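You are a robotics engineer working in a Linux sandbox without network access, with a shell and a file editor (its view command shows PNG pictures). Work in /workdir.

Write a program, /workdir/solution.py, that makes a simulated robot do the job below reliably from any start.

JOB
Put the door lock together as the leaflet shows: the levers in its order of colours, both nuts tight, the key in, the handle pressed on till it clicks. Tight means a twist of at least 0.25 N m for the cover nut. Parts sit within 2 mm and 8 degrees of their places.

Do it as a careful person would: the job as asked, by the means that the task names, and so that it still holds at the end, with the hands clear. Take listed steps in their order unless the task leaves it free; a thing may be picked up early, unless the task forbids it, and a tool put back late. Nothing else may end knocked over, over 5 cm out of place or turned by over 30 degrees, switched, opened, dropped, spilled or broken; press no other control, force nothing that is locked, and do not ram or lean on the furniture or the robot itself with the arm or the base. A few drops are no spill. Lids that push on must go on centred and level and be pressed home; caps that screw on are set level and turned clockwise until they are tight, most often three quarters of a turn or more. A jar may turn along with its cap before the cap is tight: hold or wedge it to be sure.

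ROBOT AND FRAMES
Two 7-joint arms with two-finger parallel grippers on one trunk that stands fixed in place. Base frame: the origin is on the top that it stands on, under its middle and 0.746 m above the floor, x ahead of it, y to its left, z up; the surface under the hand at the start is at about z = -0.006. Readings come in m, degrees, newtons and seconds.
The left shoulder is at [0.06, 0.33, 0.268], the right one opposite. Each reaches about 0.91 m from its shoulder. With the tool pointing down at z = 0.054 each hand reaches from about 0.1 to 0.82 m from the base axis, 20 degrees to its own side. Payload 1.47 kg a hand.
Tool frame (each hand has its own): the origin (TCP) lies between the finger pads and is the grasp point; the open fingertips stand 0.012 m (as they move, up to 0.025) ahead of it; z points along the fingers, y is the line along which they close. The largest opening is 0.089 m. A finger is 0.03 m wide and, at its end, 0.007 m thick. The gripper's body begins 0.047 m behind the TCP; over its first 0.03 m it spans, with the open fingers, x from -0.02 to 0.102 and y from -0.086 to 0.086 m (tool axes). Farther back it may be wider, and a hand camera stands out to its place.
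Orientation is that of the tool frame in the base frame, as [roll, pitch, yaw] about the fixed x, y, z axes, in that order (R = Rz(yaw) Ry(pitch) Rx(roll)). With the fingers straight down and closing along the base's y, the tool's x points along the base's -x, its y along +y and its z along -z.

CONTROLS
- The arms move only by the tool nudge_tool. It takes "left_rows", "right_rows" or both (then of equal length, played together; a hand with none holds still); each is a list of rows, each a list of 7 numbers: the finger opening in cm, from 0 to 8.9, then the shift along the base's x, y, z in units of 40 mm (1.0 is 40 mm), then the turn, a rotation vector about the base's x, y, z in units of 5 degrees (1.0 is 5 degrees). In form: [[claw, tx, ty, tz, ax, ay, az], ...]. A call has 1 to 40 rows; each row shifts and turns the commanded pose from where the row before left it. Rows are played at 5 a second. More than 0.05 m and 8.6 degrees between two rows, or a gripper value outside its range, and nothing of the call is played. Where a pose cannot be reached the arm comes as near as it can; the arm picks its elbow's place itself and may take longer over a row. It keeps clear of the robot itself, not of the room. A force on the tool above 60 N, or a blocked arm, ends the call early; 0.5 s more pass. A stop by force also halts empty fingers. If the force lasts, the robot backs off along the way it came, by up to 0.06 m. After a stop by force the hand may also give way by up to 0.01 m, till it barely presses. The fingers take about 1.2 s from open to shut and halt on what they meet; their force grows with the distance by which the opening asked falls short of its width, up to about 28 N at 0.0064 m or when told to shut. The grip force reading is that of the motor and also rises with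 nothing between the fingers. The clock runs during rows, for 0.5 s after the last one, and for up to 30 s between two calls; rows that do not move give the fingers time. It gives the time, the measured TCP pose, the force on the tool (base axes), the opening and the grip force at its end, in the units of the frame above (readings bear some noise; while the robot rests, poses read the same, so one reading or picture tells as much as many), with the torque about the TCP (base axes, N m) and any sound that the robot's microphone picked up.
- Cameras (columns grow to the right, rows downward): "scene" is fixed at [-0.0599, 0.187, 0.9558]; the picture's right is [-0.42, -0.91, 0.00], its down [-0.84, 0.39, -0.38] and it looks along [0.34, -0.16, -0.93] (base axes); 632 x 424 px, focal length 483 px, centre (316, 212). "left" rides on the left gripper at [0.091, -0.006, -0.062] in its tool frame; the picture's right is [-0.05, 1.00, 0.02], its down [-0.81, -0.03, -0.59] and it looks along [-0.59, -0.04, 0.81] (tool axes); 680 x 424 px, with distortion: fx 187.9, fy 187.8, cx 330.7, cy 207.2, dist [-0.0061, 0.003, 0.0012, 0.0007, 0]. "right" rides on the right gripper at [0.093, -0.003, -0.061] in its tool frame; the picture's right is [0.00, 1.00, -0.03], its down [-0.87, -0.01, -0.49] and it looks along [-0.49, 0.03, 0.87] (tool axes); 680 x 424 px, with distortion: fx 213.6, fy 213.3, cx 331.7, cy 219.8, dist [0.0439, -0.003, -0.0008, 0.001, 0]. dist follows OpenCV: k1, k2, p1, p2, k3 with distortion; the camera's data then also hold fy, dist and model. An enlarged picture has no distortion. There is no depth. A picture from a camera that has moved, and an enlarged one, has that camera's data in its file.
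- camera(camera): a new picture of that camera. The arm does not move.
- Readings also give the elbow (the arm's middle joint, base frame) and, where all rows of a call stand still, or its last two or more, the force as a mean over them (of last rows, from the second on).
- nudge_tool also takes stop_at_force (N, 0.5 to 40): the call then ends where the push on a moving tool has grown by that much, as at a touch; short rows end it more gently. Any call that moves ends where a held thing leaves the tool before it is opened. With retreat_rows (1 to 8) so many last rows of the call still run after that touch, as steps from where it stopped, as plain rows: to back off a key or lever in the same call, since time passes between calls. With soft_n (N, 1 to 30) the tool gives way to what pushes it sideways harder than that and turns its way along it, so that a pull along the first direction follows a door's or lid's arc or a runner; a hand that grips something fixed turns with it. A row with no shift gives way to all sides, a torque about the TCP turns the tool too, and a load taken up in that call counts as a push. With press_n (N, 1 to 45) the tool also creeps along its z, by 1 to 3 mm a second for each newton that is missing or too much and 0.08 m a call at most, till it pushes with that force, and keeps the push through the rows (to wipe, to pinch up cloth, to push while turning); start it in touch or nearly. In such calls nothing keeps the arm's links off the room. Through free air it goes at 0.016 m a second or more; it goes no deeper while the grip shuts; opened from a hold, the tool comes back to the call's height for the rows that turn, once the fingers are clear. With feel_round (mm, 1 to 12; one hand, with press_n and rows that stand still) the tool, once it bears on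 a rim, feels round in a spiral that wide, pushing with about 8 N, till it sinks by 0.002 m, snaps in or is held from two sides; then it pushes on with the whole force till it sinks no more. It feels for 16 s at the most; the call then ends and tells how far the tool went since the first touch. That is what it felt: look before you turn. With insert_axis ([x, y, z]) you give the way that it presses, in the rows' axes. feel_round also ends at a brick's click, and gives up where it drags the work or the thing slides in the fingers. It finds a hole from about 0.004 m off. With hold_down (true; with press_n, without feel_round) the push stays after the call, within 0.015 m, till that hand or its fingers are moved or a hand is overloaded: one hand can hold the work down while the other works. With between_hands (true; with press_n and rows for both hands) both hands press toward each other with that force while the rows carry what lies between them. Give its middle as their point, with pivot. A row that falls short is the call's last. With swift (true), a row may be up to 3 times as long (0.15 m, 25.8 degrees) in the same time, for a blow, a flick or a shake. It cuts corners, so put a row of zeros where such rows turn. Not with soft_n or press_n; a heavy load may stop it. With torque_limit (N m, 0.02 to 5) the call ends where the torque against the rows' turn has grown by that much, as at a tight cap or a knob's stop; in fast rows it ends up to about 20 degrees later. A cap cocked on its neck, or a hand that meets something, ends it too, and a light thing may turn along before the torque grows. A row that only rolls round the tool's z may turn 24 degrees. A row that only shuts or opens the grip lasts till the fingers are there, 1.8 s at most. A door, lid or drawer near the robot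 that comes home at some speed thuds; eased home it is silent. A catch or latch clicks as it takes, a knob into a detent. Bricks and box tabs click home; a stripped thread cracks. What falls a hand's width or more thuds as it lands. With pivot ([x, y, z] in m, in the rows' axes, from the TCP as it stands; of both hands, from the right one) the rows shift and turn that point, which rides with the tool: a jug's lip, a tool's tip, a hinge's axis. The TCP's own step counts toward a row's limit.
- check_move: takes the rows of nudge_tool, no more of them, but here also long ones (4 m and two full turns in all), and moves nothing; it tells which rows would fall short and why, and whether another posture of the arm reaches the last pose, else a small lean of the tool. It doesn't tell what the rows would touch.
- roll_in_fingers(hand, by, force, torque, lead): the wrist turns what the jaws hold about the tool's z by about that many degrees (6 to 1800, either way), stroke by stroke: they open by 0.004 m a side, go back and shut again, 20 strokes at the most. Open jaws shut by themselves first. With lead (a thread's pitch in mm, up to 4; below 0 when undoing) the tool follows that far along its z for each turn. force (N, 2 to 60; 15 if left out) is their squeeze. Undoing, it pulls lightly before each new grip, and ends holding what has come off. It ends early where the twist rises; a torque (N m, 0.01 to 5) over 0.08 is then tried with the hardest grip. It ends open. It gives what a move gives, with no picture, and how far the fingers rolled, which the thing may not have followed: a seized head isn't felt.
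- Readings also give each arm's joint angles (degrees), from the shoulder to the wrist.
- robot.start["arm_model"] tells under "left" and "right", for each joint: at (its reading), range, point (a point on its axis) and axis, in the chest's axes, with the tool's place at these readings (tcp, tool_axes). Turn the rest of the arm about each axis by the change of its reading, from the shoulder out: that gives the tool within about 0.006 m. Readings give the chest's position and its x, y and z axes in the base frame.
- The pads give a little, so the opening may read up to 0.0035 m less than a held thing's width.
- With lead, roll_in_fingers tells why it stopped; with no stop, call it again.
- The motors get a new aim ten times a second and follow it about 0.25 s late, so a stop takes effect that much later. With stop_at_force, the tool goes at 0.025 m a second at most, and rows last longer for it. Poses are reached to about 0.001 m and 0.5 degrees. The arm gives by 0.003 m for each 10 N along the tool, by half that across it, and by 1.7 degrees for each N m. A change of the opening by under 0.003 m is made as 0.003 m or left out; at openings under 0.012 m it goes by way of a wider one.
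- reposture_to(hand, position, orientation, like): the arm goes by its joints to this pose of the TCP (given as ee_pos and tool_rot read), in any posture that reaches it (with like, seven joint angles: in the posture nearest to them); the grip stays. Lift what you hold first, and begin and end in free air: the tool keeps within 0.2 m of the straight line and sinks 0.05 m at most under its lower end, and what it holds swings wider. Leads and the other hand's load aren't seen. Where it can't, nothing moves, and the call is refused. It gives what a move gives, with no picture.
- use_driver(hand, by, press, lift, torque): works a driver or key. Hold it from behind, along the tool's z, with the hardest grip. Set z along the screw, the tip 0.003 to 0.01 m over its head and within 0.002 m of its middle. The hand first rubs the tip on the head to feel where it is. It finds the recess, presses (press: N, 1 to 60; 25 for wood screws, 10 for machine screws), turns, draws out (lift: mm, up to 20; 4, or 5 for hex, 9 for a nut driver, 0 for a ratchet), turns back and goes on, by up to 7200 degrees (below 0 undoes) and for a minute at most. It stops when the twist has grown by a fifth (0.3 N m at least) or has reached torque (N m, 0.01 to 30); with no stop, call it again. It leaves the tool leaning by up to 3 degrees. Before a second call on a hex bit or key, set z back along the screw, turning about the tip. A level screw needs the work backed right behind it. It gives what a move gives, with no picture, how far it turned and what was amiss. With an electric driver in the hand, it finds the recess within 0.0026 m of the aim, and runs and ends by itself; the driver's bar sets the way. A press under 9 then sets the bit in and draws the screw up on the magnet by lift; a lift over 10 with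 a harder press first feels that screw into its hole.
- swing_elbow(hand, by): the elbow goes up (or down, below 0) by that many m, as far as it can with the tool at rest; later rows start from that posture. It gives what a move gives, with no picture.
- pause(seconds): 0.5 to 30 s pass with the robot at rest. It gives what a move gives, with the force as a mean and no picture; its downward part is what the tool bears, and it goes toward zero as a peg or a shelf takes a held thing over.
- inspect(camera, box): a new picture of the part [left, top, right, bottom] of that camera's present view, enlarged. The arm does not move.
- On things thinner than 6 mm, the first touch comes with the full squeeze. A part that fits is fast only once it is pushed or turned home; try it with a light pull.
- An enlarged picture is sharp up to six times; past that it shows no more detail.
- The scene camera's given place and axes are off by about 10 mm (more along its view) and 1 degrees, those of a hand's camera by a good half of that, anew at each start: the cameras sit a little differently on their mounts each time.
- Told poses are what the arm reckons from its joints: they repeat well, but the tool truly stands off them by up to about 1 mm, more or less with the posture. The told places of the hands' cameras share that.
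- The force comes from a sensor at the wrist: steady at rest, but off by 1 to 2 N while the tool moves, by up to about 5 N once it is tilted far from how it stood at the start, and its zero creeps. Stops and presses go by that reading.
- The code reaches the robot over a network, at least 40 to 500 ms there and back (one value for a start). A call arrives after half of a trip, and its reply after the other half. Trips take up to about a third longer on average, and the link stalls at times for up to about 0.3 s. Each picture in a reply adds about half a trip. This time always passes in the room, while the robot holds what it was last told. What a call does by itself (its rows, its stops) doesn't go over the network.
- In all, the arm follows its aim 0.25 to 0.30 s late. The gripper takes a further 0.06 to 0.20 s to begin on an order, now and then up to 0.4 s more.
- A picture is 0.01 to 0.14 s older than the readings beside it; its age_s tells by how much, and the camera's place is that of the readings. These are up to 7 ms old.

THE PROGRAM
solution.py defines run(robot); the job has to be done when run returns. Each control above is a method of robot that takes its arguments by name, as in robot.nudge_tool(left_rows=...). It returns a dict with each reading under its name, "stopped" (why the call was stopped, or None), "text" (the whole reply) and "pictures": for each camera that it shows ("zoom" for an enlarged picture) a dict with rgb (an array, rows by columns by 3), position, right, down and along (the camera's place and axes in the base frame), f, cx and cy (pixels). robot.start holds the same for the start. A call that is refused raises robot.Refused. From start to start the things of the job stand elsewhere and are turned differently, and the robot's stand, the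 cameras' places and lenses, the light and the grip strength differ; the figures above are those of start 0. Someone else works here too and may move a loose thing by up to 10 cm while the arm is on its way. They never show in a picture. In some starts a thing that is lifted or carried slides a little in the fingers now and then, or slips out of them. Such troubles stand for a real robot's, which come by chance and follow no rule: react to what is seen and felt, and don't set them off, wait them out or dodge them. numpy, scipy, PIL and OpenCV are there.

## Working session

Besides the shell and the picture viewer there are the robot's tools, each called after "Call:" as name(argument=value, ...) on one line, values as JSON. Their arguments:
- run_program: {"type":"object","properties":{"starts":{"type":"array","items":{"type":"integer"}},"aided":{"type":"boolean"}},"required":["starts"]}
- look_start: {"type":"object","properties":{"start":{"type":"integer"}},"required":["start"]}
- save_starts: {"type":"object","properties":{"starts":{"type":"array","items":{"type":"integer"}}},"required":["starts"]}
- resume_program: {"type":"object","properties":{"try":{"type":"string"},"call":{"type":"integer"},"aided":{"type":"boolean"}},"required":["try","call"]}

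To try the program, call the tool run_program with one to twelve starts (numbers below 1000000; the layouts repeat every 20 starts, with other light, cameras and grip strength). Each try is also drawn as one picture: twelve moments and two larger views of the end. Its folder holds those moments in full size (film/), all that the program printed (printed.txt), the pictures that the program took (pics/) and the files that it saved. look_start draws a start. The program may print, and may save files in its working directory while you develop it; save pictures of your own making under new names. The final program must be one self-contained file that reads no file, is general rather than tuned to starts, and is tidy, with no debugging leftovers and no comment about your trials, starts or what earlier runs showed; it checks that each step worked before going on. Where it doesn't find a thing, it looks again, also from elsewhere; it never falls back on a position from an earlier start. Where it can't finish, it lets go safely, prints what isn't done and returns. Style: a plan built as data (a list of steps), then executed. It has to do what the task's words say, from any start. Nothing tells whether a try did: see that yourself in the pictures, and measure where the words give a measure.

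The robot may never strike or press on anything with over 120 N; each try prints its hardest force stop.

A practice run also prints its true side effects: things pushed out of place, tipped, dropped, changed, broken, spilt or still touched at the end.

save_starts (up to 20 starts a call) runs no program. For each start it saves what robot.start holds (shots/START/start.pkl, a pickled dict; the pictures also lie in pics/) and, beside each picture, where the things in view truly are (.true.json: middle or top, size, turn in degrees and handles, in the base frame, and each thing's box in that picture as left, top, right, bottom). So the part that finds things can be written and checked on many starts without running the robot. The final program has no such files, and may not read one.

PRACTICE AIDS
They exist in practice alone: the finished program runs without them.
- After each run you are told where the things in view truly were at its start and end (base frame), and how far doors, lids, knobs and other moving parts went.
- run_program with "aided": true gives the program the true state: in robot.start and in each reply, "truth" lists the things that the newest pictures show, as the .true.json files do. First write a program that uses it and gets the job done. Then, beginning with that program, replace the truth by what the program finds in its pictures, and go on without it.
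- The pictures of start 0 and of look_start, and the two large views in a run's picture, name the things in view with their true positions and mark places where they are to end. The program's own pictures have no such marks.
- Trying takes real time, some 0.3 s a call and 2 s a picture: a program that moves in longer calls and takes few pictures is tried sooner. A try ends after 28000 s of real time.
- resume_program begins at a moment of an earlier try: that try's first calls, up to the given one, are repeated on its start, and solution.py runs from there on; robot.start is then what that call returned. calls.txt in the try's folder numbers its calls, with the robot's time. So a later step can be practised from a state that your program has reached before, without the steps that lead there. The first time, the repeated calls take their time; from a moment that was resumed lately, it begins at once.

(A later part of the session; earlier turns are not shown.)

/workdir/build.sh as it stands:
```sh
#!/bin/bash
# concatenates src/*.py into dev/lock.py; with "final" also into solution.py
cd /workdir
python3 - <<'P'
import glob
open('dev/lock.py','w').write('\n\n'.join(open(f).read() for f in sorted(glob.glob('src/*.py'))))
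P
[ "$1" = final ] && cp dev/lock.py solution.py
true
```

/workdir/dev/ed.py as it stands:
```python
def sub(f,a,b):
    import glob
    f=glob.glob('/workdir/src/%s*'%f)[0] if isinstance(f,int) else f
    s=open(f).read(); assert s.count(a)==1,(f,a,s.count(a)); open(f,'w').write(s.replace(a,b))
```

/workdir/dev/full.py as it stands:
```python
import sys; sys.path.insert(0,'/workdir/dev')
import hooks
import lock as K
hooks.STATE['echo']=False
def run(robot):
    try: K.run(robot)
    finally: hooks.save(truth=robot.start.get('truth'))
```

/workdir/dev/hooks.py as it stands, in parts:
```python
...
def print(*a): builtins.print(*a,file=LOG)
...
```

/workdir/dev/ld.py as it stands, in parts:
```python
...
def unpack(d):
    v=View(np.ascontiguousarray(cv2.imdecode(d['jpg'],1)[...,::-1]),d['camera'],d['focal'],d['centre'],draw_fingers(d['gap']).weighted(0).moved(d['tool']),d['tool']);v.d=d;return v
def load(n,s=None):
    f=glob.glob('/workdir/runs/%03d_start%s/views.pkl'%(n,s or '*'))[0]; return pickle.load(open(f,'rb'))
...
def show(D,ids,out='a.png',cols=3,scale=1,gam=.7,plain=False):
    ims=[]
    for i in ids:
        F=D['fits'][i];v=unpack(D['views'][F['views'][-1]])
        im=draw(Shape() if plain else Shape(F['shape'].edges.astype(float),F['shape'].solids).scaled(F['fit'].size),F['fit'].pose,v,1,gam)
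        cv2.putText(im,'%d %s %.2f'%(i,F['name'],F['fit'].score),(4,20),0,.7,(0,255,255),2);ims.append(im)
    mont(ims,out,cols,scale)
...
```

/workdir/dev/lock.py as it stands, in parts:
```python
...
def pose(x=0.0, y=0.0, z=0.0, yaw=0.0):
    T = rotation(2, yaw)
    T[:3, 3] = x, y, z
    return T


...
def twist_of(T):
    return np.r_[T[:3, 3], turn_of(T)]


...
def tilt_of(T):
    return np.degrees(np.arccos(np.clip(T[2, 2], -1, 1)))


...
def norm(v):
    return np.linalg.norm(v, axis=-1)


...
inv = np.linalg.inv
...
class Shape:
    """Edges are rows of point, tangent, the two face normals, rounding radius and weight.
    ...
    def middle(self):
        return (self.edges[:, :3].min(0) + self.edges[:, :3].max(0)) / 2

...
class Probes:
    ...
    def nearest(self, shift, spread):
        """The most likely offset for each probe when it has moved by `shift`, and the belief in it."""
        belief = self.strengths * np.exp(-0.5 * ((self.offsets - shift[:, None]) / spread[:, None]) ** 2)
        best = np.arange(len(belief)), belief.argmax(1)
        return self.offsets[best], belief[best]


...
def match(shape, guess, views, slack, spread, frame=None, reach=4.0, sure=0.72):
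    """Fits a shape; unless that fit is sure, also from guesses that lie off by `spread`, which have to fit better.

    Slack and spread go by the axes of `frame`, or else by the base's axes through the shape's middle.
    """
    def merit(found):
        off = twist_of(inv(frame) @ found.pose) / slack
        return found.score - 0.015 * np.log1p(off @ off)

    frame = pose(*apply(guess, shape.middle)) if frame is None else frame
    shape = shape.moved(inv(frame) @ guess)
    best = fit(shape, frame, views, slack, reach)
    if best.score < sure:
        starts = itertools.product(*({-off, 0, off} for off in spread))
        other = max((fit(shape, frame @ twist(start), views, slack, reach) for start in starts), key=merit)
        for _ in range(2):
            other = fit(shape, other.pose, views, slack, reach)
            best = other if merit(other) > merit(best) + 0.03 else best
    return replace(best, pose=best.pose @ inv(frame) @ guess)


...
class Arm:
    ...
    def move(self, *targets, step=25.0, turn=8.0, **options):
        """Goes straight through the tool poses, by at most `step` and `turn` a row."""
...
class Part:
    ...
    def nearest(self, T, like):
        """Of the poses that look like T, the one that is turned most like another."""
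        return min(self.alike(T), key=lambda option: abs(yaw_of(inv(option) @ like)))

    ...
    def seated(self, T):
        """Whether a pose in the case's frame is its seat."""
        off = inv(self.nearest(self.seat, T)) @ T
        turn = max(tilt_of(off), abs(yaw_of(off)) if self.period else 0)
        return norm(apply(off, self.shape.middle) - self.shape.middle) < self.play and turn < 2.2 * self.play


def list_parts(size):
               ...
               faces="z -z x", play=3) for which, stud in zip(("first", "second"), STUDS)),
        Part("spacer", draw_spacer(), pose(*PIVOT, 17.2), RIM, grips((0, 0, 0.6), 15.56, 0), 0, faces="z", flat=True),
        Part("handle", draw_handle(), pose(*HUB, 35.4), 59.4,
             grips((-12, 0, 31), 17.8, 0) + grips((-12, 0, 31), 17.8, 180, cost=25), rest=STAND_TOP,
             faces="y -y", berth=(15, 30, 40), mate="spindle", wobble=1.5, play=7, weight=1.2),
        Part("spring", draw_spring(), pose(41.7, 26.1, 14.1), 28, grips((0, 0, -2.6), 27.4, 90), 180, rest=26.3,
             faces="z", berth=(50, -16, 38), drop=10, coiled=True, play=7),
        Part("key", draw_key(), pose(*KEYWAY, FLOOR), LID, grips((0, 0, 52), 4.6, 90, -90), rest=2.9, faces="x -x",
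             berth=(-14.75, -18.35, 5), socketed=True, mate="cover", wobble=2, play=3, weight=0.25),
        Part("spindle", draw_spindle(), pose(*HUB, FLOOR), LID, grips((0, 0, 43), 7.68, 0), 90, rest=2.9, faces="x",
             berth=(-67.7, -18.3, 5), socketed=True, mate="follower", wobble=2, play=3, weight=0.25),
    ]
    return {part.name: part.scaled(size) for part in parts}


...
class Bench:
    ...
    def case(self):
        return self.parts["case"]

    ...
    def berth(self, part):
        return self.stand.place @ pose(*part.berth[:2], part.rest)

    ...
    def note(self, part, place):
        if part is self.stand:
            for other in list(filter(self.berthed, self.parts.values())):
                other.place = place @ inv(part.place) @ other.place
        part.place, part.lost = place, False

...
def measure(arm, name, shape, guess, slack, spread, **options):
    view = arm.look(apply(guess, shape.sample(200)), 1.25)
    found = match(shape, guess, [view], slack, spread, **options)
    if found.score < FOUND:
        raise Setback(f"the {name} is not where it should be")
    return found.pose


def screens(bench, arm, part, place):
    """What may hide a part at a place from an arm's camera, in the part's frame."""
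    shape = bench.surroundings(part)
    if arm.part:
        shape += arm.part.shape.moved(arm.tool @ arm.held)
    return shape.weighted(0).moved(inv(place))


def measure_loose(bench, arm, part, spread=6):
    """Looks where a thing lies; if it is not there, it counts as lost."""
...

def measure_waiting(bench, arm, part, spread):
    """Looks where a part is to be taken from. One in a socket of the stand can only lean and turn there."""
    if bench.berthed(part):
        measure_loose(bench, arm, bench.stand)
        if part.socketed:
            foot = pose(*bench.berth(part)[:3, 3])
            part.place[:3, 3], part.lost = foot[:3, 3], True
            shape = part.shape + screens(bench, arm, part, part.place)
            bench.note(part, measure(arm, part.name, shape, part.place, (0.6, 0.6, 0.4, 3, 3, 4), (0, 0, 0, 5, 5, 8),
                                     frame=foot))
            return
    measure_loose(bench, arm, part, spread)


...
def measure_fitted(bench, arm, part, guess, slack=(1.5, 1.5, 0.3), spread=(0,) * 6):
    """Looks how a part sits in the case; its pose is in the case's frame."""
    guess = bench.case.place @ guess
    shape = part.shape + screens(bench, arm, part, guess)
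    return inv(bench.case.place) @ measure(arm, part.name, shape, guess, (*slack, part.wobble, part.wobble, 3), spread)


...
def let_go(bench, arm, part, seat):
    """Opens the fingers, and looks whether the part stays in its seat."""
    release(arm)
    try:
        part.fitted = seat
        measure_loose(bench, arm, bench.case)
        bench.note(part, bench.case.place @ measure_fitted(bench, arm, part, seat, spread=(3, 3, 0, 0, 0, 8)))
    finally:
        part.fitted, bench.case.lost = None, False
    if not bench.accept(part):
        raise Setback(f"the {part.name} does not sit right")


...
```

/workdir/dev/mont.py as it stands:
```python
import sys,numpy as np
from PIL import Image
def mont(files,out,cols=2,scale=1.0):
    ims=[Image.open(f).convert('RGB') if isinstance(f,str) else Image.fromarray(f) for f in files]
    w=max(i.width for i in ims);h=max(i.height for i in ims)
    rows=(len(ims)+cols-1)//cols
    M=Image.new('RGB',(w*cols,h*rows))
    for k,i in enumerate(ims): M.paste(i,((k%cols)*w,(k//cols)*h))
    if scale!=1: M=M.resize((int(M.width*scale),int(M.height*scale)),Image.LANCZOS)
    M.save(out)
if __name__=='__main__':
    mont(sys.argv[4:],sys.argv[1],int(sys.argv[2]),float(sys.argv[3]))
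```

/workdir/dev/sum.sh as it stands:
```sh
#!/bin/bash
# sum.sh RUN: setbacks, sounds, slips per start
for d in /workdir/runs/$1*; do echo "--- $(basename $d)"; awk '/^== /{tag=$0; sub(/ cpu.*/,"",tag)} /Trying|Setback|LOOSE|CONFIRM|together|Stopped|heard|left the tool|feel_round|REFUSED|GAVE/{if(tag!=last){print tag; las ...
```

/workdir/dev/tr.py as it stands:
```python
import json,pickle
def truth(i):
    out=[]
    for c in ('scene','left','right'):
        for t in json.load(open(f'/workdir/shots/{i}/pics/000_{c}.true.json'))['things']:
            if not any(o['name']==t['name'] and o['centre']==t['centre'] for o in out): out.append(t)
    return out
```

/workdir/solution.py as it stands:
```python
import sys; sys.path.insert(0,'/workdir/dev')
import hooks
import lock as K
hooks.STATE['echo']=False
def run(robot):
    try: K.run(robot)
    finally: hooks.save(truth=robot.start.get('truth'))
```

```bash
cd /workdir/dev && export OMP_NUM_THREADS=1 && python - <<'P'
from ed import sub
sub(40,'''    Slack and spread go by the axes of `frame`, or else by the base's axes through the shape's middle.
    """
    def merit(found):
        off = twist_of(inv(frame) @ found.pose) / slack
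        return found.score - 0.015 * np.log1p(off @ off)
''','''    Slack and spread go by the axes of `frame`, or else by the base's axes through the shape's middle.
    """
    def merit(found):
        off = twist_of(inv(frame) @ found.pose) / slack
        return found.score - 0.015 * np.log1p(off @ off) * max(50 / (found.seen + 1), 1) ** 2
''')
sub(70,'''def measure_waiting(bench, arm, part, spread):
    """Looks where a part is to be taken from. One in a socket of the stand can only lean and turn there."""
    if bench.berthed(part):
        measure_loose(bench, arm, bench.stand)
        if part.socketed:
            foot = pose(*bench.berth(part)[:3, 3])
            part.place[:3, 3], part.lost = foot[:3, 3], True
            shape = part.shape + screens(bench, arm, part, part.place)
            bench.note(part, measure(arm, part.name, shape, part.place, (0.6, 0.6, 0.4, 3, 3, 4), (0, 0, 0, 5, 5, 8),
                                     frame=foot))
            return
    measure_loose(bench, arm, part, spread)
''','''def measure_socketed(bench, arm, part, socket):
    """Looks how a part stands in a socket, where it can only lean and turn."""
    part.place[:3, 3], part.lost = socket[:3, 3], True
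    shape = part.shape + screens(bench, arm, part, part.place)
    bench.note(part, measure(arm, part.name, shape, part.place, (0.6, 0.6, 0.4, 3, 3, 4), (0, 0, 0, 5, 5, 8),
                             frame=pose(*socket[:3, 3])))


def measure_waiting(bench, arm, part, spread):
    """Looks where a part is to be taken from."""
    berthed = bench.berthed(part)
    if berthed:
        measure_loose(bench, arm, bench.stand)
    if berthed and part.socketed:
        measure_socketed(bench, arm, part, bench.berth(part))
    else:
        measure_loose(bench, arm, part, spread)
''')
sub(70,'''        bench.note(part, bench.case.place @ measure_fitted(bench, arm, part, seat, spread=(3, 3, 0, 0, 0, 8)))
''','''        if part.socketed:
            measure_socketed(bench, arm, part, bench.case.place @ seat)
        else:
            bench.note(part, bench.case.place @ measure_fitted(bench, arm, part, seat, spread=(3, 3, 0, 0, 0, 8)))
''')
sub(60,'''        """Whether a pose in the case's frame is its seat."""
        off = inv(self.nearest(self.seat, T)) @ T
''','''        """Whether a pose in the case's frame is its seat. A part that leans in its socket is worth another try."""
        off = inv(self.nearest(self.seat, T)) @ T
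        if self.socketed and tilt_of(off) > 1.5 * (len(self.tried) + 1):
            return False
''')
sub(60,'''socketed=True, mate="cover", wobble=2, play=3, weight=0.25''','''socketed=True, mate="cover", wobble=2, play=3.5, weight=0.25''')
P
cd .. && ./build.sh && cd dev && python - <<'P'
from ld import *
D=load(45,108)
def refit(i,**kw):
    F=D['fits'][i];v=unpack(D['views'][F['views'][-1]]);sh=Shape(F['shape'].edges.astype(float),F['shape'].solids)
    a,k=F['args']
    if kw: f=match(sh,F['guess'],[v],(0.6, 0.6, 0.4, 3, 3, 4), (0, 0, 0, 5, 5, 8),frame=pose(*F['guess'][:3,3]))
    else: f=match(sh,F['guess'],[v],*a,**k)
    print(i,F['name'],'%.2f %.0f'%(f.score,f.seen),twist_of(inv(F['guess'])@f.pose)); F['fit']=f
refit(179,foot=1)
for i in (169,182,207): refit(i)
show(D,[179,182,207])
for r,s,ids in ((37,62,(195,208)),(44,78,(169,182)),(45,100,(175,188)),(45,115,(185,198))):
    D=load(r,s)
    for i in ids: refit(i,foot=1)
P
```

```text
179 key 0.75 59 [ 0.23 -0.07  0.02 -3.75  2.08  0.05]
169 key 0.65 24 [ 0.01  1.03  0.09 -0.19 -0.    0.04]
182 key 0.70 24 [-0.03  0.92  0.05 -0.07  0.01 -0.02]
207 key 0.80 20 [-0.   -0.02  0.21  0.   -0.03 -0.02]
195 key 0.67 64 [-0.08 -0.02  0.05  0.41  0.18 -0.28]
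208 spindle 0.74 38 [ 0.04  0.09  0.   -0.11  1.45  0.34]
169 key 0.77 68 [-0.11 -0.01  0.04  0.25  0.29 -0.74]
182 spindle 0.84 38 [ 0.06  0.07 -0.01 -0.01  0.83 -0.11]
175 key 0.62 69 [ 0.22 -0.04  0.02  0.02  0.02 -0.44]
188 spindle 0.80 39 [ 0.01 -0.05  0.01  0.05  0.87 -0.13]
185 key 0.78 65 [ 0.27  0.02  0.07 -0.35 -0.34  0.13]
198 spindle 0.78 38 [ 0.04  0.01 -0.01 -0.19  0.36 -0.16]
```

View /workdir/dev/a.png

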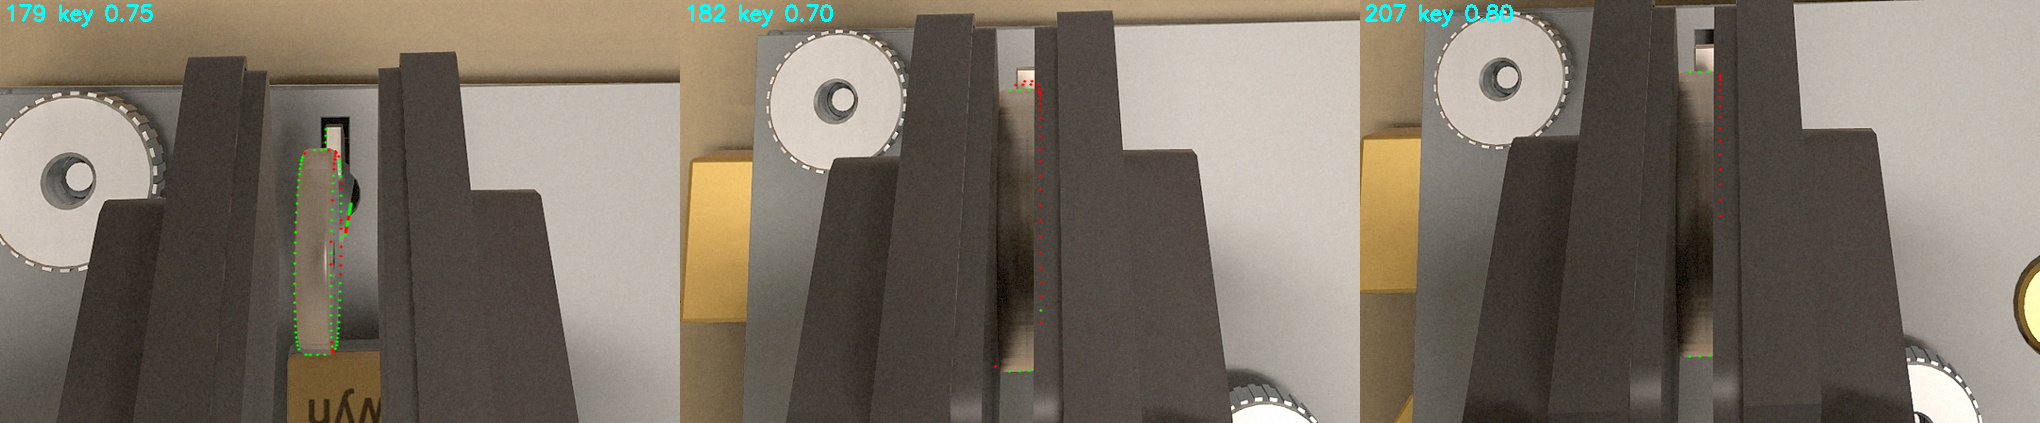

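```bash
cd /workdir/dev && export OMP_NUM_THREADS=1 && python - <<'P'
from ed import sub
sub(65,'''    def over_case(self, part):''','''    def socket(self, part):
        """The hole in the stand or in the lock that a part stands in, if any."""
        holes = (self.berth(part), self.case.place @ part.seat) if part.socketed and tilt_of(part.place) < 15 else ()
        return next((part.nearest(hole, part.place) for hole in holes if norm((hole - part.place)[:3, 3]) < 9), None)

    def over_case(self, part):''')
sub(70,'''    berthed = bench.berthed(part)
    if berthed:
        measure_loose(bench, arm, bench.stand)
    if berthed and part.socketed:
        measure_socketed(bench, arm, part, bench.berth(part))
    else:
        measure_loose(bench, arm, part, spread)
''','''    if bench.berthed(part):
        measure_loose(bench, arm, bench.stand)
    if bench.socket(part) is None:
        measure_loose(bench, arm, part, spread)
    else:
        measure_socketed(bench, arm, part, bench.socket(part))
''')
sub(70,'''    if part.socketed and bench.berthed(part):
        arm.move(pose(z=1.5) @ part.nearest(bench.berth(part), part.place) @ inv(arm.held), turn=3)
''','''    if bench.socket(part) is not None:
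        arm.move(pose(z=1.5) @ bench.socket(part) @ inv(arm.held), turn=3)
''')
P
cd .. && ./build.sh && cp dev/full.py solution.py
```

```text
(no output)
```

Call:
run_program(starts=[107,116,101,103,104,106])

```text
start 107: the program ran to its end; ended at 1651 s after 877 calls; force stops 0; side effects: none; picture: runs/046_start107/film.png
truly, at the start (base frame, m): lock case middle [0.252, -0.338, 0.019], turned -88.0 degrees; red lock lever middle [0.145, -0.125, 0.017], turned 74.0 degrees; yellow lock lever middle [0.263, -0.157, 0.017], turned -86.0 degrees; green lock lever middle [0.205, -0.143, 0.017], turned 60.0 degrees; blue lock lever middle [0.312, -0.173, 0.017], turned -115.0 degrees; latch bolt middle [0.36, -0.276, 0.009], turned -97.0 degrees; dead bolt middle [0.424, -0.307, 0.009], turned -86.0 degrees; brass follower middle [0.109, -0.043, 0.012], turned -113.0 degrees; nylon spacer middle [0.316, -0.027, 0.002], turned -61.0 degrees; handle rose middle [0.336, 0.016, 0.003], turned -94.0 degrees; lock cover middle [0.195, -0.572, 0.022], turned 30.0 degrees; square spindle middle [0.405, -0.46, 0.031], turned 68.0 degrees; door key middle [0.397, -0.513, 0.04], turned -98.0 degrees; coil spring middle [0.388, -0.575, 0.026], turned 82.0 degrees; cover nut middle [0.47, 0.006, 0.009], turned 117.0 degrees; cover nut middle [0.413, -0.054, 0.009], turned 84.0 degrees
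truly, at the end (base frame, m): lock case middle [0.26, -0.344, 0.019], turned -87.0 degrees; yellow lock lever middle [0.249, -0.357, 0.01], turned -88.0 degrees; blue lock lever middle [0.249, -0.357, 0.016], turned -88.0 degrees; latch bolt middle [0.291, -0.354, 0.012], turned -87.0 degrees; dead bolt middle [0.249, -0.377, 0.012], turned -87.0 degrees; brass follower middle [0.273, -0.292, 0.015], turned -83.0 degrees; nylon spacer middle [0.247, -0.335, 0.02], turned -17.0 degrees; handle rose middle [0.336, 0.016, 0.003], turned -94.0 degrees; lock cover middle [0.26, -0.345, 0.031], turned -88.0 degrees; square spindle middle [0.405, -0.46, 0.031], turned 69.0 degrees; door key middle [0.18, -0.379, 0.002], turned -132.0 degrees; coil spring middle [0.287, -0.384, 0.014], turned -83.0 degrees; cover nut middle [0.282, -0.325, 0.037], turned -95.0 degrees; cover nut middle [0.224, -0.4, 0.037], turned 2.0 degrees; door handle middle [0.536, -0.59, 0.009], turned -71.0 degrees

start 116: the program ran to its end; ended at 1607 s after 976 calls; force stops 0; side effects: none; picture: runs/046_start116/film.png
truly, at the start (base frame, m): lock case middle [0.25, -0.334, 0.011], turned -87.0 degrees; red lock lever middle [0.258, -0.16, 0.008], turned -87.0 degrees; yellow lock lever middle [0.141, -0.175, 0.008], turned -85.0 degrees; green lock lever middle [0.309, -0.155, 0.008], turned -83.0 degrees; blue lock lever middle [0.192, -0.169, 0.008], turned -83.0 degrees; latch bolt middle [0.329, -0.3, 0.0], turned -88.0 degrees; dead bolt middle [0.417, -0.237, 0.001], turned -109.0 degrees; brass follower middle [0.103, -0.05, 0.003], turned -59.0 degrees; nylon spacer middle [0.166, -0.1, -0.006], turned -82.0 degrees; handle rose middle [0.279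, 0.005, -0.005], turned -113.0 degrees; lock cover middle [0.077, -0.468, 0.012], turned -93.0 degrees; square spindle middle [0.355, -0.458, 0.023], turned -97.0 degrees; door key middle [0.361, -0.511, 0.031], turned -84.0 degrees; coil spring middle [0.368, -0.573, 0.018], turned 96.0 degrees; cover nut middle [0.358, 0.013, 0.0], turned 101.0 degrees; cover nut middle [0.416, -0.1, 0.0], turned 106.0 degrees
truly, at the end (base frame, m): lock case middle [0.253, -0.343, 0.01], turned -91.0 degrees; latch bolt middle [0.283, -0.356, 0.003], turned -91.0 degrees; dead bolt middle [0.241, -0.375, 0.004], turned -91.0 degrees; handle rose middle [0.261, -0.293, 0.022], turned -114.0 degrees; lock cover middle [0.252, -0.343, 0.022], turned -91.0 degrees; door key middle [0.218, -0.36, 0.03], turned -91.0 degrees; cover nut middle [0.276, -0.326, 0.028], turned 51.0 degrees; cover nut middle [0.214, -0.397, 0.028], turned -143.0 degrees; door handle middle [0.264, -0.246, 0.055], turned -94.0 degrees

start 101: the program ran to its end; ended at 2725 s after 1928 calls; force stops 0; side effects: none; picture: runs/046_start101/film.png
truly, at the start (base frame, m): lock case middle [0.3, 0.01, 0.012], turned -106.0 degrees; red lock lever middle [0.323, 0.159, 0.008], turned -100.0 degrees; yellow lock lever middle [0.272, 0.17, 0.008], turned -103.0 degrees; green lock lever middle [0.432, 0.132, 0.008], turned -103.0 degrees; blue lock lever middle [0.373, 0.147, 0.008], turned -105.0 degrees; latch bolt middle [0.458, -0.082, 0.002], turned 88.0 degrees; dead bolt middle [0.389, -0.059, 0.002], turned 83.0 degrees; brass follower middle [0.17, 0.148, 0.004], turned -108.0 degrees; nylon spacer middle [0.327, 0.227, -0.005], turned -83.0 degrees; handle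 rose middle [0.355, 0.271, -0.004], turned -92.0 degrees; lock cover middle [0.206, -0.293, 0.014], turned 4.0 degrees; square spindle middle [0.359, -0.192, 0.024], turned 170.0 degrees; door key middle [0.362, -0.245, 0.032], turned -92.0 degrees; coil spring middle [0.386, -0.298, 0.019], turned 92.0 degrees; cover nut middle [0.46, 0.239, 0.002], turned 116.0 degrees; cover nut middle [0.553, 0.122, 0.002], turned 79.0 degrees
truly, at the end (base frame, m): lock case middle [0.328, 0.028, 0.012], turned -107.0 degrees; red lock lever middle [0.313, 0.018, 0.0], turned -107.0 degrees; yellow lock lever middle [0.314, 0.018, 0.003], turned -107.0 degrees; green lock lever middle [0.313, 0.018, 0.006], turned -107.0 degrees; blue lock lever middle [0.313, 0.018, 0.009], turned -107.0 degrees; latch bolt middle [0.354, 0.006, 0.004], turned -108.0 degrees; dead bolt middle [0.307, 0.0, 0.005], turned -107.0 degrees; brass follower middle [0.358, 0.071, 0.007], turned -108.0 degrees; nylon spacer middle [0.321, 0.04, 0.013], turned -26.0 degrees; handle rose middle [0.355, 0.271, -0.004], turned -92.0 degrees; lock cover middle [0.329, 0.028, 0.023], turned -107.0 degrees; square spindle middle [0.359, -0.191, 0.024], turned 171.0 degrees; door key middle [0.362, -0.244, 0.032], turned -92.0 degrees; cover nut middle [0.356, 0.038, 0.03], turned -68.0 degrees; cover nut middle [0.276, -0.014, 0.03], turned -26.0 degrees; door handle middle [0.429, -0.261, 0.041], turned -92.0 degrees

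start 103: the program ran to its end; ended at 1558 s after 854 calls; force stops 0; side effects: none; picture: runs/046_start103/film.png
truly, at the start (base frame, m): lock case middle [0.287, 0.021, 0.019], turned -106.0 degrees; red lock lever middle [0.245, 0.17, 0.016], turned -85.0 degrees; yellow lock lever middle [0.362, 0.173, 0.016], turned -77.0 degrees; green lock lever middle [0.311, 0.171, 0.016], turned 84.0 degrees; blue lock lever middle [0.425, 0.175, 0.016], turned 79.0 degrees; latch bolt middle [0.384, 0.025, 0.009], turned -94.0 degrees; dead bolt middle [0.464, 0.042, 0.009], turned -81.0 degrees; brass follower middle [0.216, 0.3, 0.012], turned -81.0 degrees; nylon spacer middle [0.328, 0.271, 0.002], turned -84.0 degrees; handle rose middle [0.324, 0.34, 0.003], turned -129.0 degrees; lock cover middle [0.16, -0.185, 0.021], turned -160.0 degrees; square spindle middle [0.366, -0.187, 0.031], turned -26.0 degrees; door key middle [0.354, -0.239, 0.04], turned -103.0 degrees; coil spring middle [0.326, -0.291, 0.026], turned 73.0 degrees; cover nut middle [0.48, 0.323, 0.009], turned 88.0 degrees; cover nut middle [0.499, 0.191, 0.009], turned 98.0 degrees
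truly, at the end (base frame, m): lock case middle [0.291, 0.022, 0.019], turned -104.0 degrees; red lock lever middle [0.277, 0.012, 0.008], turned -104.0 degrees; yellow lock lever middle [0.277, 0.012, 0.011], turned -104.0 degrees; green lock lever middle [0.277, 0.012, 0.013], turned -104.0 degrees; blue lock lever middle [0.277, 0.012, 0.016], turned -104.0 degrees; latch bolt middle [0.319, 0.002, 0.012], turned -104.0 degrees; dead bolt middle [0.272, -0.007, 0.012], turned -104.0 degrees; brass follower middle [0.318, 0.067, 0.015], turned -103.0 degrees; nylon spacer middle [0.282, 0.034, 0.021], turned -38.0 degrees; handle rose middle [0.311, 0.07, 0.031], turned -142.0 degrees; lock cover middle [0.291, 0.022, 0.031], turned -103.0 degrees; square spindle middle [0.31, 0.069, 0.031], turned 78.0 degrees; door key middle [0.253, 0.013, 0.039], turned -103.0 degrees; cover nut middle [0.318, 0.033, 0.037], turned 48.0 degrees; cover nut middle [0.241, -0.023, 0.037], turned -165.0 degrees; door handle middle [0.321, 0.116, 0.064], turned -102.0 degrees

start 104: the program ran to its end; ended at 486 s after 317 calls; force stops 0; side effects: none; picture: runs/046_start104/film.png
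truly, at the start (base frame, m): lock case middle [0.308, 0.005, 0.015], turned -86.0 degrees; red lock lever middle [0.215, 0.238, 0.011], turned 103.0 degrees; yellow lock lever middle [0.326, 0.211, 0.011], turned 74.0 degrees; green lock lever middle [0.372, 0.197, 0.011], turned -100.0 degrees; blue lock lever middle [0.269, 0.226, 0.011], turned 68.0 degrees; latch bolt middle [0.526, 0.11, 0.004], turned -87.0 degrees; dead bolt middle [0.451, 0.006, 0.005], turned -92.0 degrees; brass follower middle [0.462, 0.209, 0.007], turned 15.0 degrees; nylon spacer middle [0.268, 0.323, -0.003], turned -93.0 degrees; handle rose middle [0.36, 0.38, -0.002], turned -85.0 degrees; lock cover middle [0.189, -0.193, 0.016], turned 153.0 degrees; square spindle middle [0.447, -0.136, 0.027], turned -99.0 degrees; door key middle [0.44, -0.189, 0.036], turned -97.0 degrees; coil spring middle [0.418, -0.235, 0.022], turned 74.0 degrees; cover nut middle [0.179, 0.336, 0.004], turned 96.0 degrees; cover nut middle [0.518, 0.269, 0.004], turned 84.0 degrees
truly, at the end (base frame, m): lock case middle [0.307, 0.005, 0.015], turned -87.0 degrees; red lock lever middle [0.241, 0.242, 0.01], turned 76.0 degrees; yellow lock lever middle [0.319, 0.21, 0.011], turned 74.0 degrees; green lock lever middle [0.366, 0.196, 0.011], turned -100.0 degrees; blue lock lever middle [0.266, 0.224, 0.011], turned 63.0 degrees; latch bolt middle [0.339, -0.006, 0.007], turned -87.0 degrees; dead bolt middle [0.296, -0.029, 0.007], turned -87.0 degrees; brass follower middle [0.321, 0.057, 0.01], turned -87.0 degrees; nylon spacer middle [0.268, 0.323, -0.003], turned -93.0 degrees; handle rose middle [0.36, 0.38, -0.002], turned -85.0 degrees; lock cover middle [0.189, -0.193, 0.016], turned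 153.0 degrees; square spindle middle [0.447, -0.136, 0.027], turned -99.0 degrees; door key middle [0.44, -0.189, 0.036], turned -97.0 degrees; coil spring middle [0.336, -0.035, 0.009], turned -88.0 degrees; cover nut middle [0.179, 0.336, 0.004], turned 96.0 degrees; cover nut middle [0.518, 0.269, 0.004], turned 84.0 degrees

start 106: the program ran to its end; ended at 183 s after 101 calls; force stops 0; side effects: none; picture: runs/046_start106/film.png
truly, at the start (base frame, m): lock case middle [0.242, -0.024, 0.015], turned -77.0 degrees; red lock lever middle [0.195, 0.169, 0.012], turned -84.0 degrees; yellow lock lever middle [0.245, 0.181, 0.012], turned -77.0 degrees; green lock lever middle [0.355, 0.206, 0.012], turned -77.0 degrees; blue lock lever middle [0.298, 0.193, 0.012], turned -85.0 degrees; latch bolt middle [0.387, -0.03, 0.005], turned -93.0 degrees; dead bolt middle [0.45, 0.063, 0.005], turned -68.0 degrees; brass follower middle [0.485, 0.198, 0.008], turned 168.0 degrees; nylon spacer middle [0.171, 0.298, -0.002], turned -106.0 degrees; handle rose middle [0.358, 0.303, -0.001], turned -46.0 degrees; lock cover middle [0.193, -0.219, 0.018], turned 97.0 degrees; square spindle middle [0.37, -0.167, 0.027], turned -3.0 degrees; door key middle [0.356, -0.217, 0.035], turned -106.0 degrees; coil spring middle [0.326, -0.261, 0.022], turned 69.0 degrees; cover nut middle [0.472, 0.309, 0.005], turned 105.0 degrees; cover nut middle [0.25, 0.341, 0.005], turned 90.0 degrees
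truly, at the end (base frame, m): lock case middle [0.243, -0.024, 0.015], turned -77.0 degrees; red lock lever middle [0.195, 0.169, 0.012], turned -84.0 degrees; yellow lock lever middle [0.245, 0.181, 0.012], turned -77.0 degrees; green lock lever middle [0.355, 0.206, 0.012], turned -77.0 degrees; blue lock lever middle [0.298, 0.193, 0.012], turned -85.0 degrees; latch bolt middle [0.275, -0.028, 0.008], turned -76.0 degrees; dead bolt middle [0.45, 0.063, 0.005], turned -68.0 degrees; brass follower middle [0.487, 0.201, 0.008], turned 167.0 degrees; nylon spacer middle [0.171, 0.298, -0.002], turned -106.0 degrees; handle rose middle [0.358, 0.303, -0.001], turned -46.0 degrees; lock cover middle [0.193, -0.219, 0.018], turned 97.0 degrees; square spindle middle [0.37, -0.167, 0.027], turned -3.0 degrees; door key middle [0.356, -0.217, 0.035], turned -106.0 degrees; coil spring middle [0.326, -0.261, 0.022], turned 69.0 degrees; cover nut middle [0.472, 0.309, 0.005], turned 105.0 degrees; cover nut middle [0.25, 0.341, 0.005], turned 90.0 degrees
```

```bash
cd /workdir; dev/sum.sh 046 150 | grep -v CONFIRM | cut -c1-150 | head -120
```

```text
--- 046_start101
== set_in follower call 154
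   LOOSE follower [ -45.16 -178.43   -4.44    0.21   -0.08   -1.91]
== set_in cover call 381
PRINT Setback: the cover is caught.
   LOOSE cover [316.39  -4.08  -8.97  -0.09  -0.27 111.3 ]
PRINT Setback: the cover sits askew in the fingers.
   LOOSE cover [315.78  -3.79  -8.88  -0.06  -0.3  110.45]
PRINT Setback: the cover is caught.
   LOOSE cover [313.48  -2.32  -8.69  -0.09  -0.27 110.75]
PRINT Setback: the cover sits askew in the fingers.
   LOOSE cover [312.09  -2.23  -8.72  -0.04  -0.28 110.27]
PRINT Setback: the cover sits askew in the fingers.
   LOOSE cover [310.75   0.93  -8.85  -0.04  -0.35 111.11]
== tighten second nut call 812
PRINT Setback: the second nut does not come tight.
PRINT Stopped: 10 attempts to tighten the second nut failed. Not done: tighten the second nut, put the key in, put the spindle in, put the rose on, pu
--- 046_start103
== press_home handle call 825
PRINT Setback: the handle does not click.
   #851 t1552 l nudge [312.7  59.8 113.5] g0.0 F [-3.  -1.4 30.5] {'press_n': 30, 'insert_axis': [0, 0, -1]} heard: snap
PRINT The lock is together.
--- 046_start104
== set_in latch bolt call 49
   #66 t100 l nudge [342.7 -63.9  69.6] g0.0 F [ 0.5 -0.3  0.3]  stopped in row 3 (left hand): the held thing left the tool; the commanded pose is now
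PRINT Setback: the left hand did not get there: stopped in row 3 (left hand): the held thing left the tool; the commanded pose is now the measured one
   LOOSE latch bolt [-2.14  0.1  -0.18  0.25  0.27 -0.1 ]
   #94 t156 l nudge [340.6 -61.3 116.1] g0.0 F [ 0.  -0.3  0.5]  stopped in row 5 (left hand): the held thing left the tool; the commanded pose is now
PRINT Setback: the left hand did not get there: stopped in row 5 (left hand): the held thing left the tool; the commanded pose is now the measured one
   LOOSE latch bolt [-6.35 -0.03 11.18 23.91 -4.77 -1.8 ]
   #141 t238 l nudge [338.3 -65.2  35.5] g30.3 F [ 0.1 -0.5  0.3] {'press_n': 5, 'insert_axis': [0, 0, -1], 'feel_round': 3} the left tool went since 
== set_in first lever call 248
   #264 t415 r nudge [210.2 256.1 119.1] g0.0 F [ 0.7 -0.6 -0.6]  stopped in row 4 (right hand): the held thing left the tool; the commanded pose is n
PRINT Setback: the right hand did not get there: stopped in row 4 (right hand): the held thing left the tool; the commanded pose is now the measured o
PRINT Stopped: the first lever is nowhere to be found. Not done: put the first lever in, put the second lever in, put the third lever in, put the four
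--- 046_start106
== set_in follower call 70
   #84 t147 r nudge [485.9 204.8  77.2] g0.0 F [-0.3 -0.7 -0.4]  stopped in row 6 (right hand): the held thing left the tool; the commanded pose is no
PRINT Setback: the right hand did not get there: stopped in row 6 (right hand): the held thing left the tool; the commanded pose is now the measured o
   LOOSE follower [-121.77  285.64   19.93 -151.19  -96.9    -0.13]
PRINT Stopped: no hand can bring the follower to its seat. Not done: put the follower in, put the spring in, tuck the spring down, put the dead bolt i
--- 046_start107
== set_in follower call 83
   #113 t223 l nudge [ 257.8 -287.7   48.4] g17.9 F [ 0.5 -0.5  0.1] {'press_n': 5, 'insert_axis': [0, 0, -1], 'feel_round': 3} the left tool went sin
== set_in spring call 119
   #133 t259 r nudge [ 388.7 -575.    48.6] g27.2 F [0.4 1.2 0.1]  heard: thud
== set_in key call 759
   LOOSE key [-0.33 -0.15  0.1   3.49  0.62 -0.71]
PRINT Setback: the key does not sit right.
   LOOSE key [-0.33 -0.15  0.1   3.49  0.62 -0.71]
   #819 t1514 r nudge [ 234.5 -363.8  106.5] g4.4 F [0.6 1.  4.4] {'press_n': 5, 'insert_axis': [0, 0, -1], 'feel_round': 3} the right tool went since
PRINT Setback: the key does not go in.
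   #837 t1556 r nudge [ 233.7 -364.1  106.3] g4.4 F [1.5 1.  4.3] {'press_n': 5, 'insert_axis': [0, 0, -1], 'feel_round': 3} the right tool went since
PRINT Setback: the key does not go in.
   #855 t1599 r nudge [ 235.2 -363.3  109.5] g4.4 F [0.4 1.1 4.6] {'press_n': 5, 'insert_axis': [0, 0, -1], 'feel_round': 3} the right tool went since
PRINT Setback: the key is caught.
   LOOSE key [  39.86  -22.26    0.98  100.45   40.97 -100.99]
PRINT Stopped: no hand can bring the key to its seat. Not done: put the key in, put the spindle in, put the rose on, put the handle on, press the hand
--- 046_start116
== set_in spacer call 290
PRINT Setback: the spacer is not where it should be.
== tighten second nut call 594
   #660 t1084 r nudge [ 212.5 -391.7   66.1] g0.0 F [0.3 0.6 0.7]  stopped in row 1 (right hand): the held thing left the tool; the commanded pose is 
PRINT Setback: the second nut is not between the fingers.
== set_in key call 797
   #816 REFUSED the robot refused reposture_to: it found no way there; nothing moved
   LOOSE key [ 0.02 -0.02  0.02  5.3   0.03 -0.64]
PRINT Setback: the key does not sit right.
   LOOSE key [ 0.02 -0.02  0.02  5.3   0.03 -0.64]
== press_home handle call 962
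   #973 t1602 r nudge [ 261.3 -292.3  103.3] g0.0 F [0.5 0.3 6.3]  heard: snap
PRINT The lock is together.
```

```bash
cd /workdir && awk '/== set_in spring/{p=1} /== tuck/{p=0} p' runs/046_start107/log.txt | cut -c1-200 | head -24; grep "cand handle" runs/046_start107/log.txt; awk '/== set_in key/{p=1} p' runs/046_start107/log.txt | cut -c1-230 | grep -v repos | head -84
```

```text
== set_in spring call 119 cpu 55
   choose right [ 0.  0. -3.  0.  0. 90.] lean 0 at [ 389. -576.   27.   -0.    0.   82.]
   #120 t233 l repos [ 416.5 -118.3  327.5] g22.7 F [ 0.5 -0.2 -0.3] [-44.  19. -12.  77.   9.  83.   7.] cl124  
   #121 t235 l repos [ 237.4 -199.8  289.1] g22.7 F [ 0.2 -0.3 -0.1] [-56.  16. -22.  89.  14.  76.   8.] cl20  
   #122 t238 l repos [297.4 351.7 593.9] g22.7 F [ 0.4 -0.3 -0.2] [  5. -20.   1.  70.  -0. 130.   0.] cl124  
   #123 t242 r repos [ 389.3 -576.1  127.4] g34.1 F [ 0.1  0.2 -0.4] [-28.  -2.  -8. 138.  -0.  45. 152.] cl124  
      fit28 v54 stand: 0.72 seen 460 [ 0.32 -1.09 -0.07 -0.01  0.01 -0.03] 0.1s 
      fit29 v55 spring: 0.67 seen 339 [-0.15  0.2  -0.    0.    0.03 -1.66] 1.8s 
   #126 t246 r nudge [ 389.5 -575.9  127.8] g34.1 F [ 0.2  0.1 -0.4]  
   #127 t249 r nudge [ 387.9 -575.3   71.3] g34.1 F [ 0.4  0.3 -0.6] {'stop_at_force': 6} 
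      fit30 v56 stand: 0.68 seen 367 [-0.27  0.06 -0.47  0.   -0.01 -0.1 ] 0.1s 
      fit31 v57 spring: 0.70 seen 330 [ 0.03 -0.5  -0.    0.   -0.01  0.38] 1.8s 
   #130 t254 r pause [ 388.  -575.3   71.2] g34.1 F [ 0.3  0.2 -0.5] {'seconds': 0.6} 
   #131 t256 r nudge [ 388.2 -575.5   59.2] g34.1 F [ 0.2  0.3 -0.3] {'stop_at_force': 5} 
   #132 t257 r nudge [ 388.4 -575.2   48.2] g34.1 F [ 0.2  0.4 -0.2] {'stop_at_force': 5} 
   #133 t259 r nudge [ 388.7 -575.    48.6] g27.2 F [0.4 1.2 0.1]  heard: thud
   #134 t261 r nudge [ 388.2 -575.3   93.4] g27.2 F [ 0.2  0.  -0.7]  
   #135 t263 r pause [ 388.2 -575.4   93.2] g27.2 F [ 0.2  0.  -0.6] {'seconds': 0.6} 
   #136 t264 r nudge [ 388.7 -575.3  127.6] g27.2 F [ 0.3  0.3 -0.4]  
      fit32 v58 spring: 0.68 seen 318 [-0.98  0.59 -0.09  0.05 -0.    0.22] 1.7s 
      held [ 0.6   0.    0.17 -0.   -0.05  0.22] to seat [-202.07  -96.46   90.66    0.08   -0.21  -12.41]
   #138 t270 r repos [ 281.5 -378.2  127.5] g27.2 F [ 0.3  0.2 -0.2] [ 53. -88. -60. 165. -61.  96.  37.] cl95  
      fit33 v59 spring: 0.66 seen 318 [-0.97 -0.07 -0.08  0.08 -0.09  0.07] 1.7s 
      held [ 0.52 -0.    0.09 -0.1  -0.13  0.29] to seat [-0.37  0.46 90.69  0.22 -0.12  0.31]
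   cand handle 0.68(422,-614,21 y-110 t0) 0.37(422,-607,21 y-112 t0) 0.37(422,-614,21 y-115 t0) 0.34(422,-607,21 y-105 t0) 0.31(422,-614,21 y-124 t0) 1s
== set_in key call 759 cpu 113
   choose right [ 0.  0. 52.  0.  0. 90.] lean 15 at [ 396. -513.    3.    0.    0.  -99.]
      fit163 v189 stand: 0.79 seen 468 [0.23 1.18 0.66 0.03 0.   0.1 ] 0.1s 
      fit164 v190 key: 0.78 seen 70 [ 0.18 -0.16 -0.    0.27 -0.09  1.27] 0.0s 
   #765 t1407 r nudge [ 392.3 -512.8  184.2] g16.0 F [ 0.6  0.9 -0.4]  
   #766 t1411 r nudge [ 393.6 -512.3  117.3] g16.0 F [0.8 0.9 0. ] {'stop_at_force': 6} 
      fit165 v191 stand: 0.73 seen 450 [-0.2  -0.18  0.03  0.03  0.02  0.01] 0.1s 
      fit166 v192 key: 0.85 seen 78 [ 0.11 -0.04  0.05  0.08  0.04  0.33] 0.0s 
   #769 t1414 r pause [ 393.5 -512.4  117.2] g16.0 F [ 0.7  0.9 -0.1] {'seconds': 0.6} 
   #770 t1416 r nudge [ 393.  -512.4  104.8] g16.0 F [ 0.8  1.  -0.2] {'stop_at_force': 5} 
   #771 t1418 r nudge [ 393.4 -512.5   82.3] g16.0 F [ 0.8  1.  -0.5] {'stop_at_force': 5} 
   #772 t1420 r nudge [ 393.4 -512.5   82.1] g4.4 F [ 0.8  0.9 -0.5]  
   #773 t1421 r nudge [ 393.4 -512.2   82.8] g4.4 F [ 0.7  1.  -0.2]  
   #774 t1423 r nudge [ 393.5 -512.2  128. ] g4.4 F [ 1.   0.9 -0.7]  
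   #775 t1425 r pause [ 393.5 -512.2  128.1] g4.4 F [ 0.9  0.9 -0.6] {'seconds': 0.6} 
   #776 t1426 r nudge [ 393.9 -512.   173.3] g4.4 F [ 0.7  1.  -0.6]  
      fit167 v193 key: 0.73 seen 81 [-0.07 -0.45  0.07  0.06 -0.16  0.34] 0.1s 
      held [-0.47  0.11  0.36 -0.16 -0.06  0.34] to seat [158.9  162.11  91.02  -0.3   -0.24 -10.84]
      fit168 v194 key: 0.76 seen 81 [-0.04  0.04  0.09  0.08  0.    0.18] 0.0s 
      held [-0.45  0.15  0.44 -0.16 -0.13  0.52] to seat [  0.31   0.25 103.65   0.23  -0.08   0.51]
      fit169 v195 case: 0.61 seen 651 [ 0.04  0.06  0.22  0.03 -0.03 -0.08] 0.2s 
      fit170 v196 cover: 0.87 seen 334 [ 0.3   0.18  0.05 -0.1   0.07 -0.47] 0.1s 
   #782 t1434 r nudge [ 222.7 -363.1  120.5] g4.4 F [ 0.9  1.  -0.4]  
      fit171 v197 key: 0.77 seen 81 [-0.02  0.05  0.05 -0.06  0.04  0.11] 0.0s 
      held [-0.38  0.17  0.49 -0.11 -0.08  0.63] to seat [-0.55 -0.72 39.7   0.18  0.2  -0.37]
      fit172 v198 case: 0.66 seen 591 [-0.1   0.03  0.05  0.01 -0.03  0.16] 0.2s 
      fit173 v199 cover: 0.84 seen 315 [ 0.04  0.06 -0.02 -0.08  0.01 -0.21] 0.1s 
   #786 t1438 r nudge [ 222.3 -363.1  108.6] g4.4 F [ 1.   0.8 -0.5]  
   #787 t1439 r pause [ 222.4 -363.2  108.8] g4.4 F [ 0.9  0.7 -0.6] {'seconds': 0.6} 
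   #788 t1446 r nudge [ 222.9 -363.    80.9] g4.4 F [0.7 0.8 0.5] {'stop_at_force': 4.0} stopped in row 30 (right hand) TOUCH
   DEPTH [-0.61 -0.62 -0.03  0.12  0.22 -0.59]
   #789 t1448 r nudge [ 223.  -362.9   80.8] g10.0 F [ 0.9  0.9 -0.3]  
   #790 t1450 r nudge [ 222.8 -362.9  129. ] g10.0 F [ 1.1  1.2 -0.1]  
      fit174 v200 case: 0.66 seen 612 [-0.11 -0.04 -0.26  0.   -0.02  0.19] 0.2s 
      fit175 v201 key: 0.84 seen 70 [-0.07 -2.29  0.03  3.37  0.41  0.07] 0.1s 
   LOOSE key [-0.33 -0.15  0.1   3.49  0.62 -0.71]
PRINT Setback: the key does not sit right.
   LOOSE key [-0.33 -0.15  0.1   3.49  0.62 -0.71]
   choose right [  0.   0.  52.   0.   0. -90.] lean -45 at [ 228. -363.    3.    4.   -3.  -87.]
      fit176 v202 key: 0.89 seen 35 [ 0.23 -0.43  0.01  0.63  0.34 -0.7 ] 0.1s 
   #795 t1459 r nudge [ 230.8 -363.2  184.4] g16.0 F [ 1.1  0.9 -0.2]  
   #796 t1462 r nudge [ 227.7 -364.8  116.5] g16.0 F [1.1 0.9 0.2] {'stop_at_force': 6} 
      fit177 v203 key: 0.83 seen 55 [-0.33 -0.01  0.02  0.02 -0.05  0.36] 0.0s 
   #798 t1465 r pause [ 227.7 -364.9  116.7] g16.0 F [1. 1. 0.] {'seconds': 0.6} 
   #799 t1466 r nudge [ 229.  -364.2  104.3] g16.0 F [1.1 1.  0.1] {'stop_at_force': 5} 
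   #800 t1469 r nudge [ 229.8 -364.1   81. ] g16.0 F [ 1.2  0.9 -0.1] {'stop_at_force': 5} 
   #801 t1470 r nudge [ 229.8 -364.2   81.1] g4.4 F [ 1.2  1.3 -0.1]  
   #802 t1472 r nudge [ 235.9 -362.5   81.6] g4.4 F [1.1 1.1 0. ]  
   #803 t1474 r nudge [ 235.8 -362.8  126.5] g4.4 F [ 1.2  0.9 -0.1]  
   #804 t1476 r pause [ 235.8 -362.7  126.3] g4.4 F [ 1.1  0.9 -0.2] {'seconds': 0.6} 
   #805 t1478 r nudge [ 235.5 -363.1  173.2] g4.4 F [1.1 1.  0. ]  
      fit178 v204 key: 0.52 seen 27 [ 0.28 -3.33  0.35 -7.83 -0.07  6.03] 1.2s 
      held [ 1.2   0.14  0.83  0.07 -7.83  6.03] to seat [ 1.84 -7.53 93.08 -7.98 -0.15  5.88]
      fit179 v205 key: 0.53 seen 27 [ 0.01 -0.02  0.04 -0.    0.   -0.02] 1.4s 
      held [ 1.21  0.15  0.87  0.07 -7.84  6.  ] to seat [  1.69  -7.71 104.22  -7.97  -0.16   5.89]
      fit180 v206 case: 0.66 seen 221 [ 0.81 -0.86 -0.15  0.01 -0.01 -0.36] 0.2s 
      fit181 v207 cover: 0.85 seen 84 [ 0.05 -0.07  0.1  -0.05  0.05  0.1 ] 0.1s 
   #811 t1486 r nudge [ 231.  -364.   120.8] g4.4 F [ 1.2  1.1 -0.4]  
      fit182 v208 key: 0.53 seen 27 [-0.02 -0.02  0.06 -0.    0.01 -0.05] 1.3s 
      held [ 1.23  0.14  0.93  0.06 -7.84  5.95] to seat [ 0.54 -0.6  39.61 -0.02 -0.03 -0.55]
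      fit183 v209 case: 0.62 seen 397 [-0.21  0.67  0.07  0.04  0.01 -0.52] 0.2s 
      fit184 v210 cover: 0.76 seen 162 [-0.   -0.02  0.01 -0.14  0.05  0.54] 0.1s 
   #815 t1490 r nudge [ 231.1 -363.3  108.9] g4.4 F [ 1.3  0.8 -0.1]  
   #816 t1492 r pause [ 231.3 -363.4  109.2] g4.4 F [ 1.2  1.  -0.2] {'seconds': 0.6} 
   #817 t1494 r nudge [ 231.7 -364.2  106.5] g4.4 F [1.2 0.9 0.1] {'stop_at_force': 4.0} stopped in row 6 (right hand) TOUCH
      fit185 v211 key: 0.52 seen 26 [-0.01  0.17 -0.02 -0.04  0.   -0.06] 1.4s 
      held [ 1.06  0.11  0.89  0.06 -7.87  5.9 ] to seat [ 0.95 -0.73 25.02 -0.13 -0.08 -0.06]
   #819 t1514 r nudge [ 234.5 -363.8  106.5] g4.4 F [0.6 1.  4.4] {'press_n': 5, 'insert_axis': [0, 0, -1], 'feel_round': 3} the right tool went since the first touch: [0.0027, 0.0003, 0.0]
      fit186 v212 key: 0.53 seen 26 [ 0.   -0.2   0.07  0.03 -0.04 -0.01] 1.4s 
      held [ 1.25  0.12  0.98  0.11 -7.84  5.89] to seat [ 0.73  1.96 24.99 -0.06 -0.06 -1.46]
   #821 t1517 r nudge [ 234.1 -364.1  119.8] g4.4 F [ 1.2  1.  -0.4]  
   #822 t1520 r nudge [ 234.  -364.2  165. ] g4.4 F [ 1.1  1.  -0.3]  
   #823 t1521 r pause [ 233.9 -364.1  164.8] g4.4 F [ 1.3  0.9 -0.4] {'seconds': 0.6} 
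   #824 t1522 r nudge [ 234.3 -364.1  173.2] g4.4 F [ 1.3  0.9 -0.4]  
PRINT Setback: the key does not go in.
      fit187 v213 key: 0.53 seen 26 [ 0.03  0.02  0.03 -0.01 -0.01  0.01] 1.3s 
      held [ 1.23  0.14  1.01  0.11 -7.85  5.9 ] to seat [  1.52  -7.54 103.99  -7.95  -0.08   5.8 ]
      fit188 v214 case: 0.64 seen 217 [ 0.19 -0.65 -0.04  0.    0.02  0.39] 0.2s 
      fit189 v215 cover: 0.84 seen 88 [-0.06  0.16  0.01 -0.04  0.02 -0.08] 0.1s 
   #829 t1529 r nudge [ 231.1 -363.7  120.9] g4.4 F [ 1.5  1.1 -0.2]  
      fit190 v216 key: 0.57 seen 26 [-0.07 -0.    0.02 -0.02  0.09 -0.16] 1.4s 
      held [ 1.22  0.1   1.03  0.03 -7.88  5.74] to seat [ 0.03 -0.06 39.84  0.18  0.02 -0.14]
      fit191 v217 case: 0.62 seen 399 [-0.14  0.81 -0.17  0.05  0.01 -0.4 ] 0.2s 
      fit192 v218 cover: 0.79 seen 162 [-0.   -0.11 -0.02 -0.1   0.03  0.13] 0.1s 
```

```bash
cd /workdir/dev && export OMP_NUM_THREADS=1 && python - <<'P'
from ld import *
D=load(46,107)
F=D['fits'][178];v=unpack(D['views'][F['views'][-1]]);sh=Shape(F['shape'].edges.astype(float),F['shape'].solids)
a,k=F['args']; f=match(sh,F['guess'],[v],*a,sure=0); print(f.score,f.seen)
D['fits'].append(dict(F,fit=f))
show(D,[178,len(D['fits'])-1,177,28,30,31],scale=.8)
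P
```

```text
0.0 0.0
```

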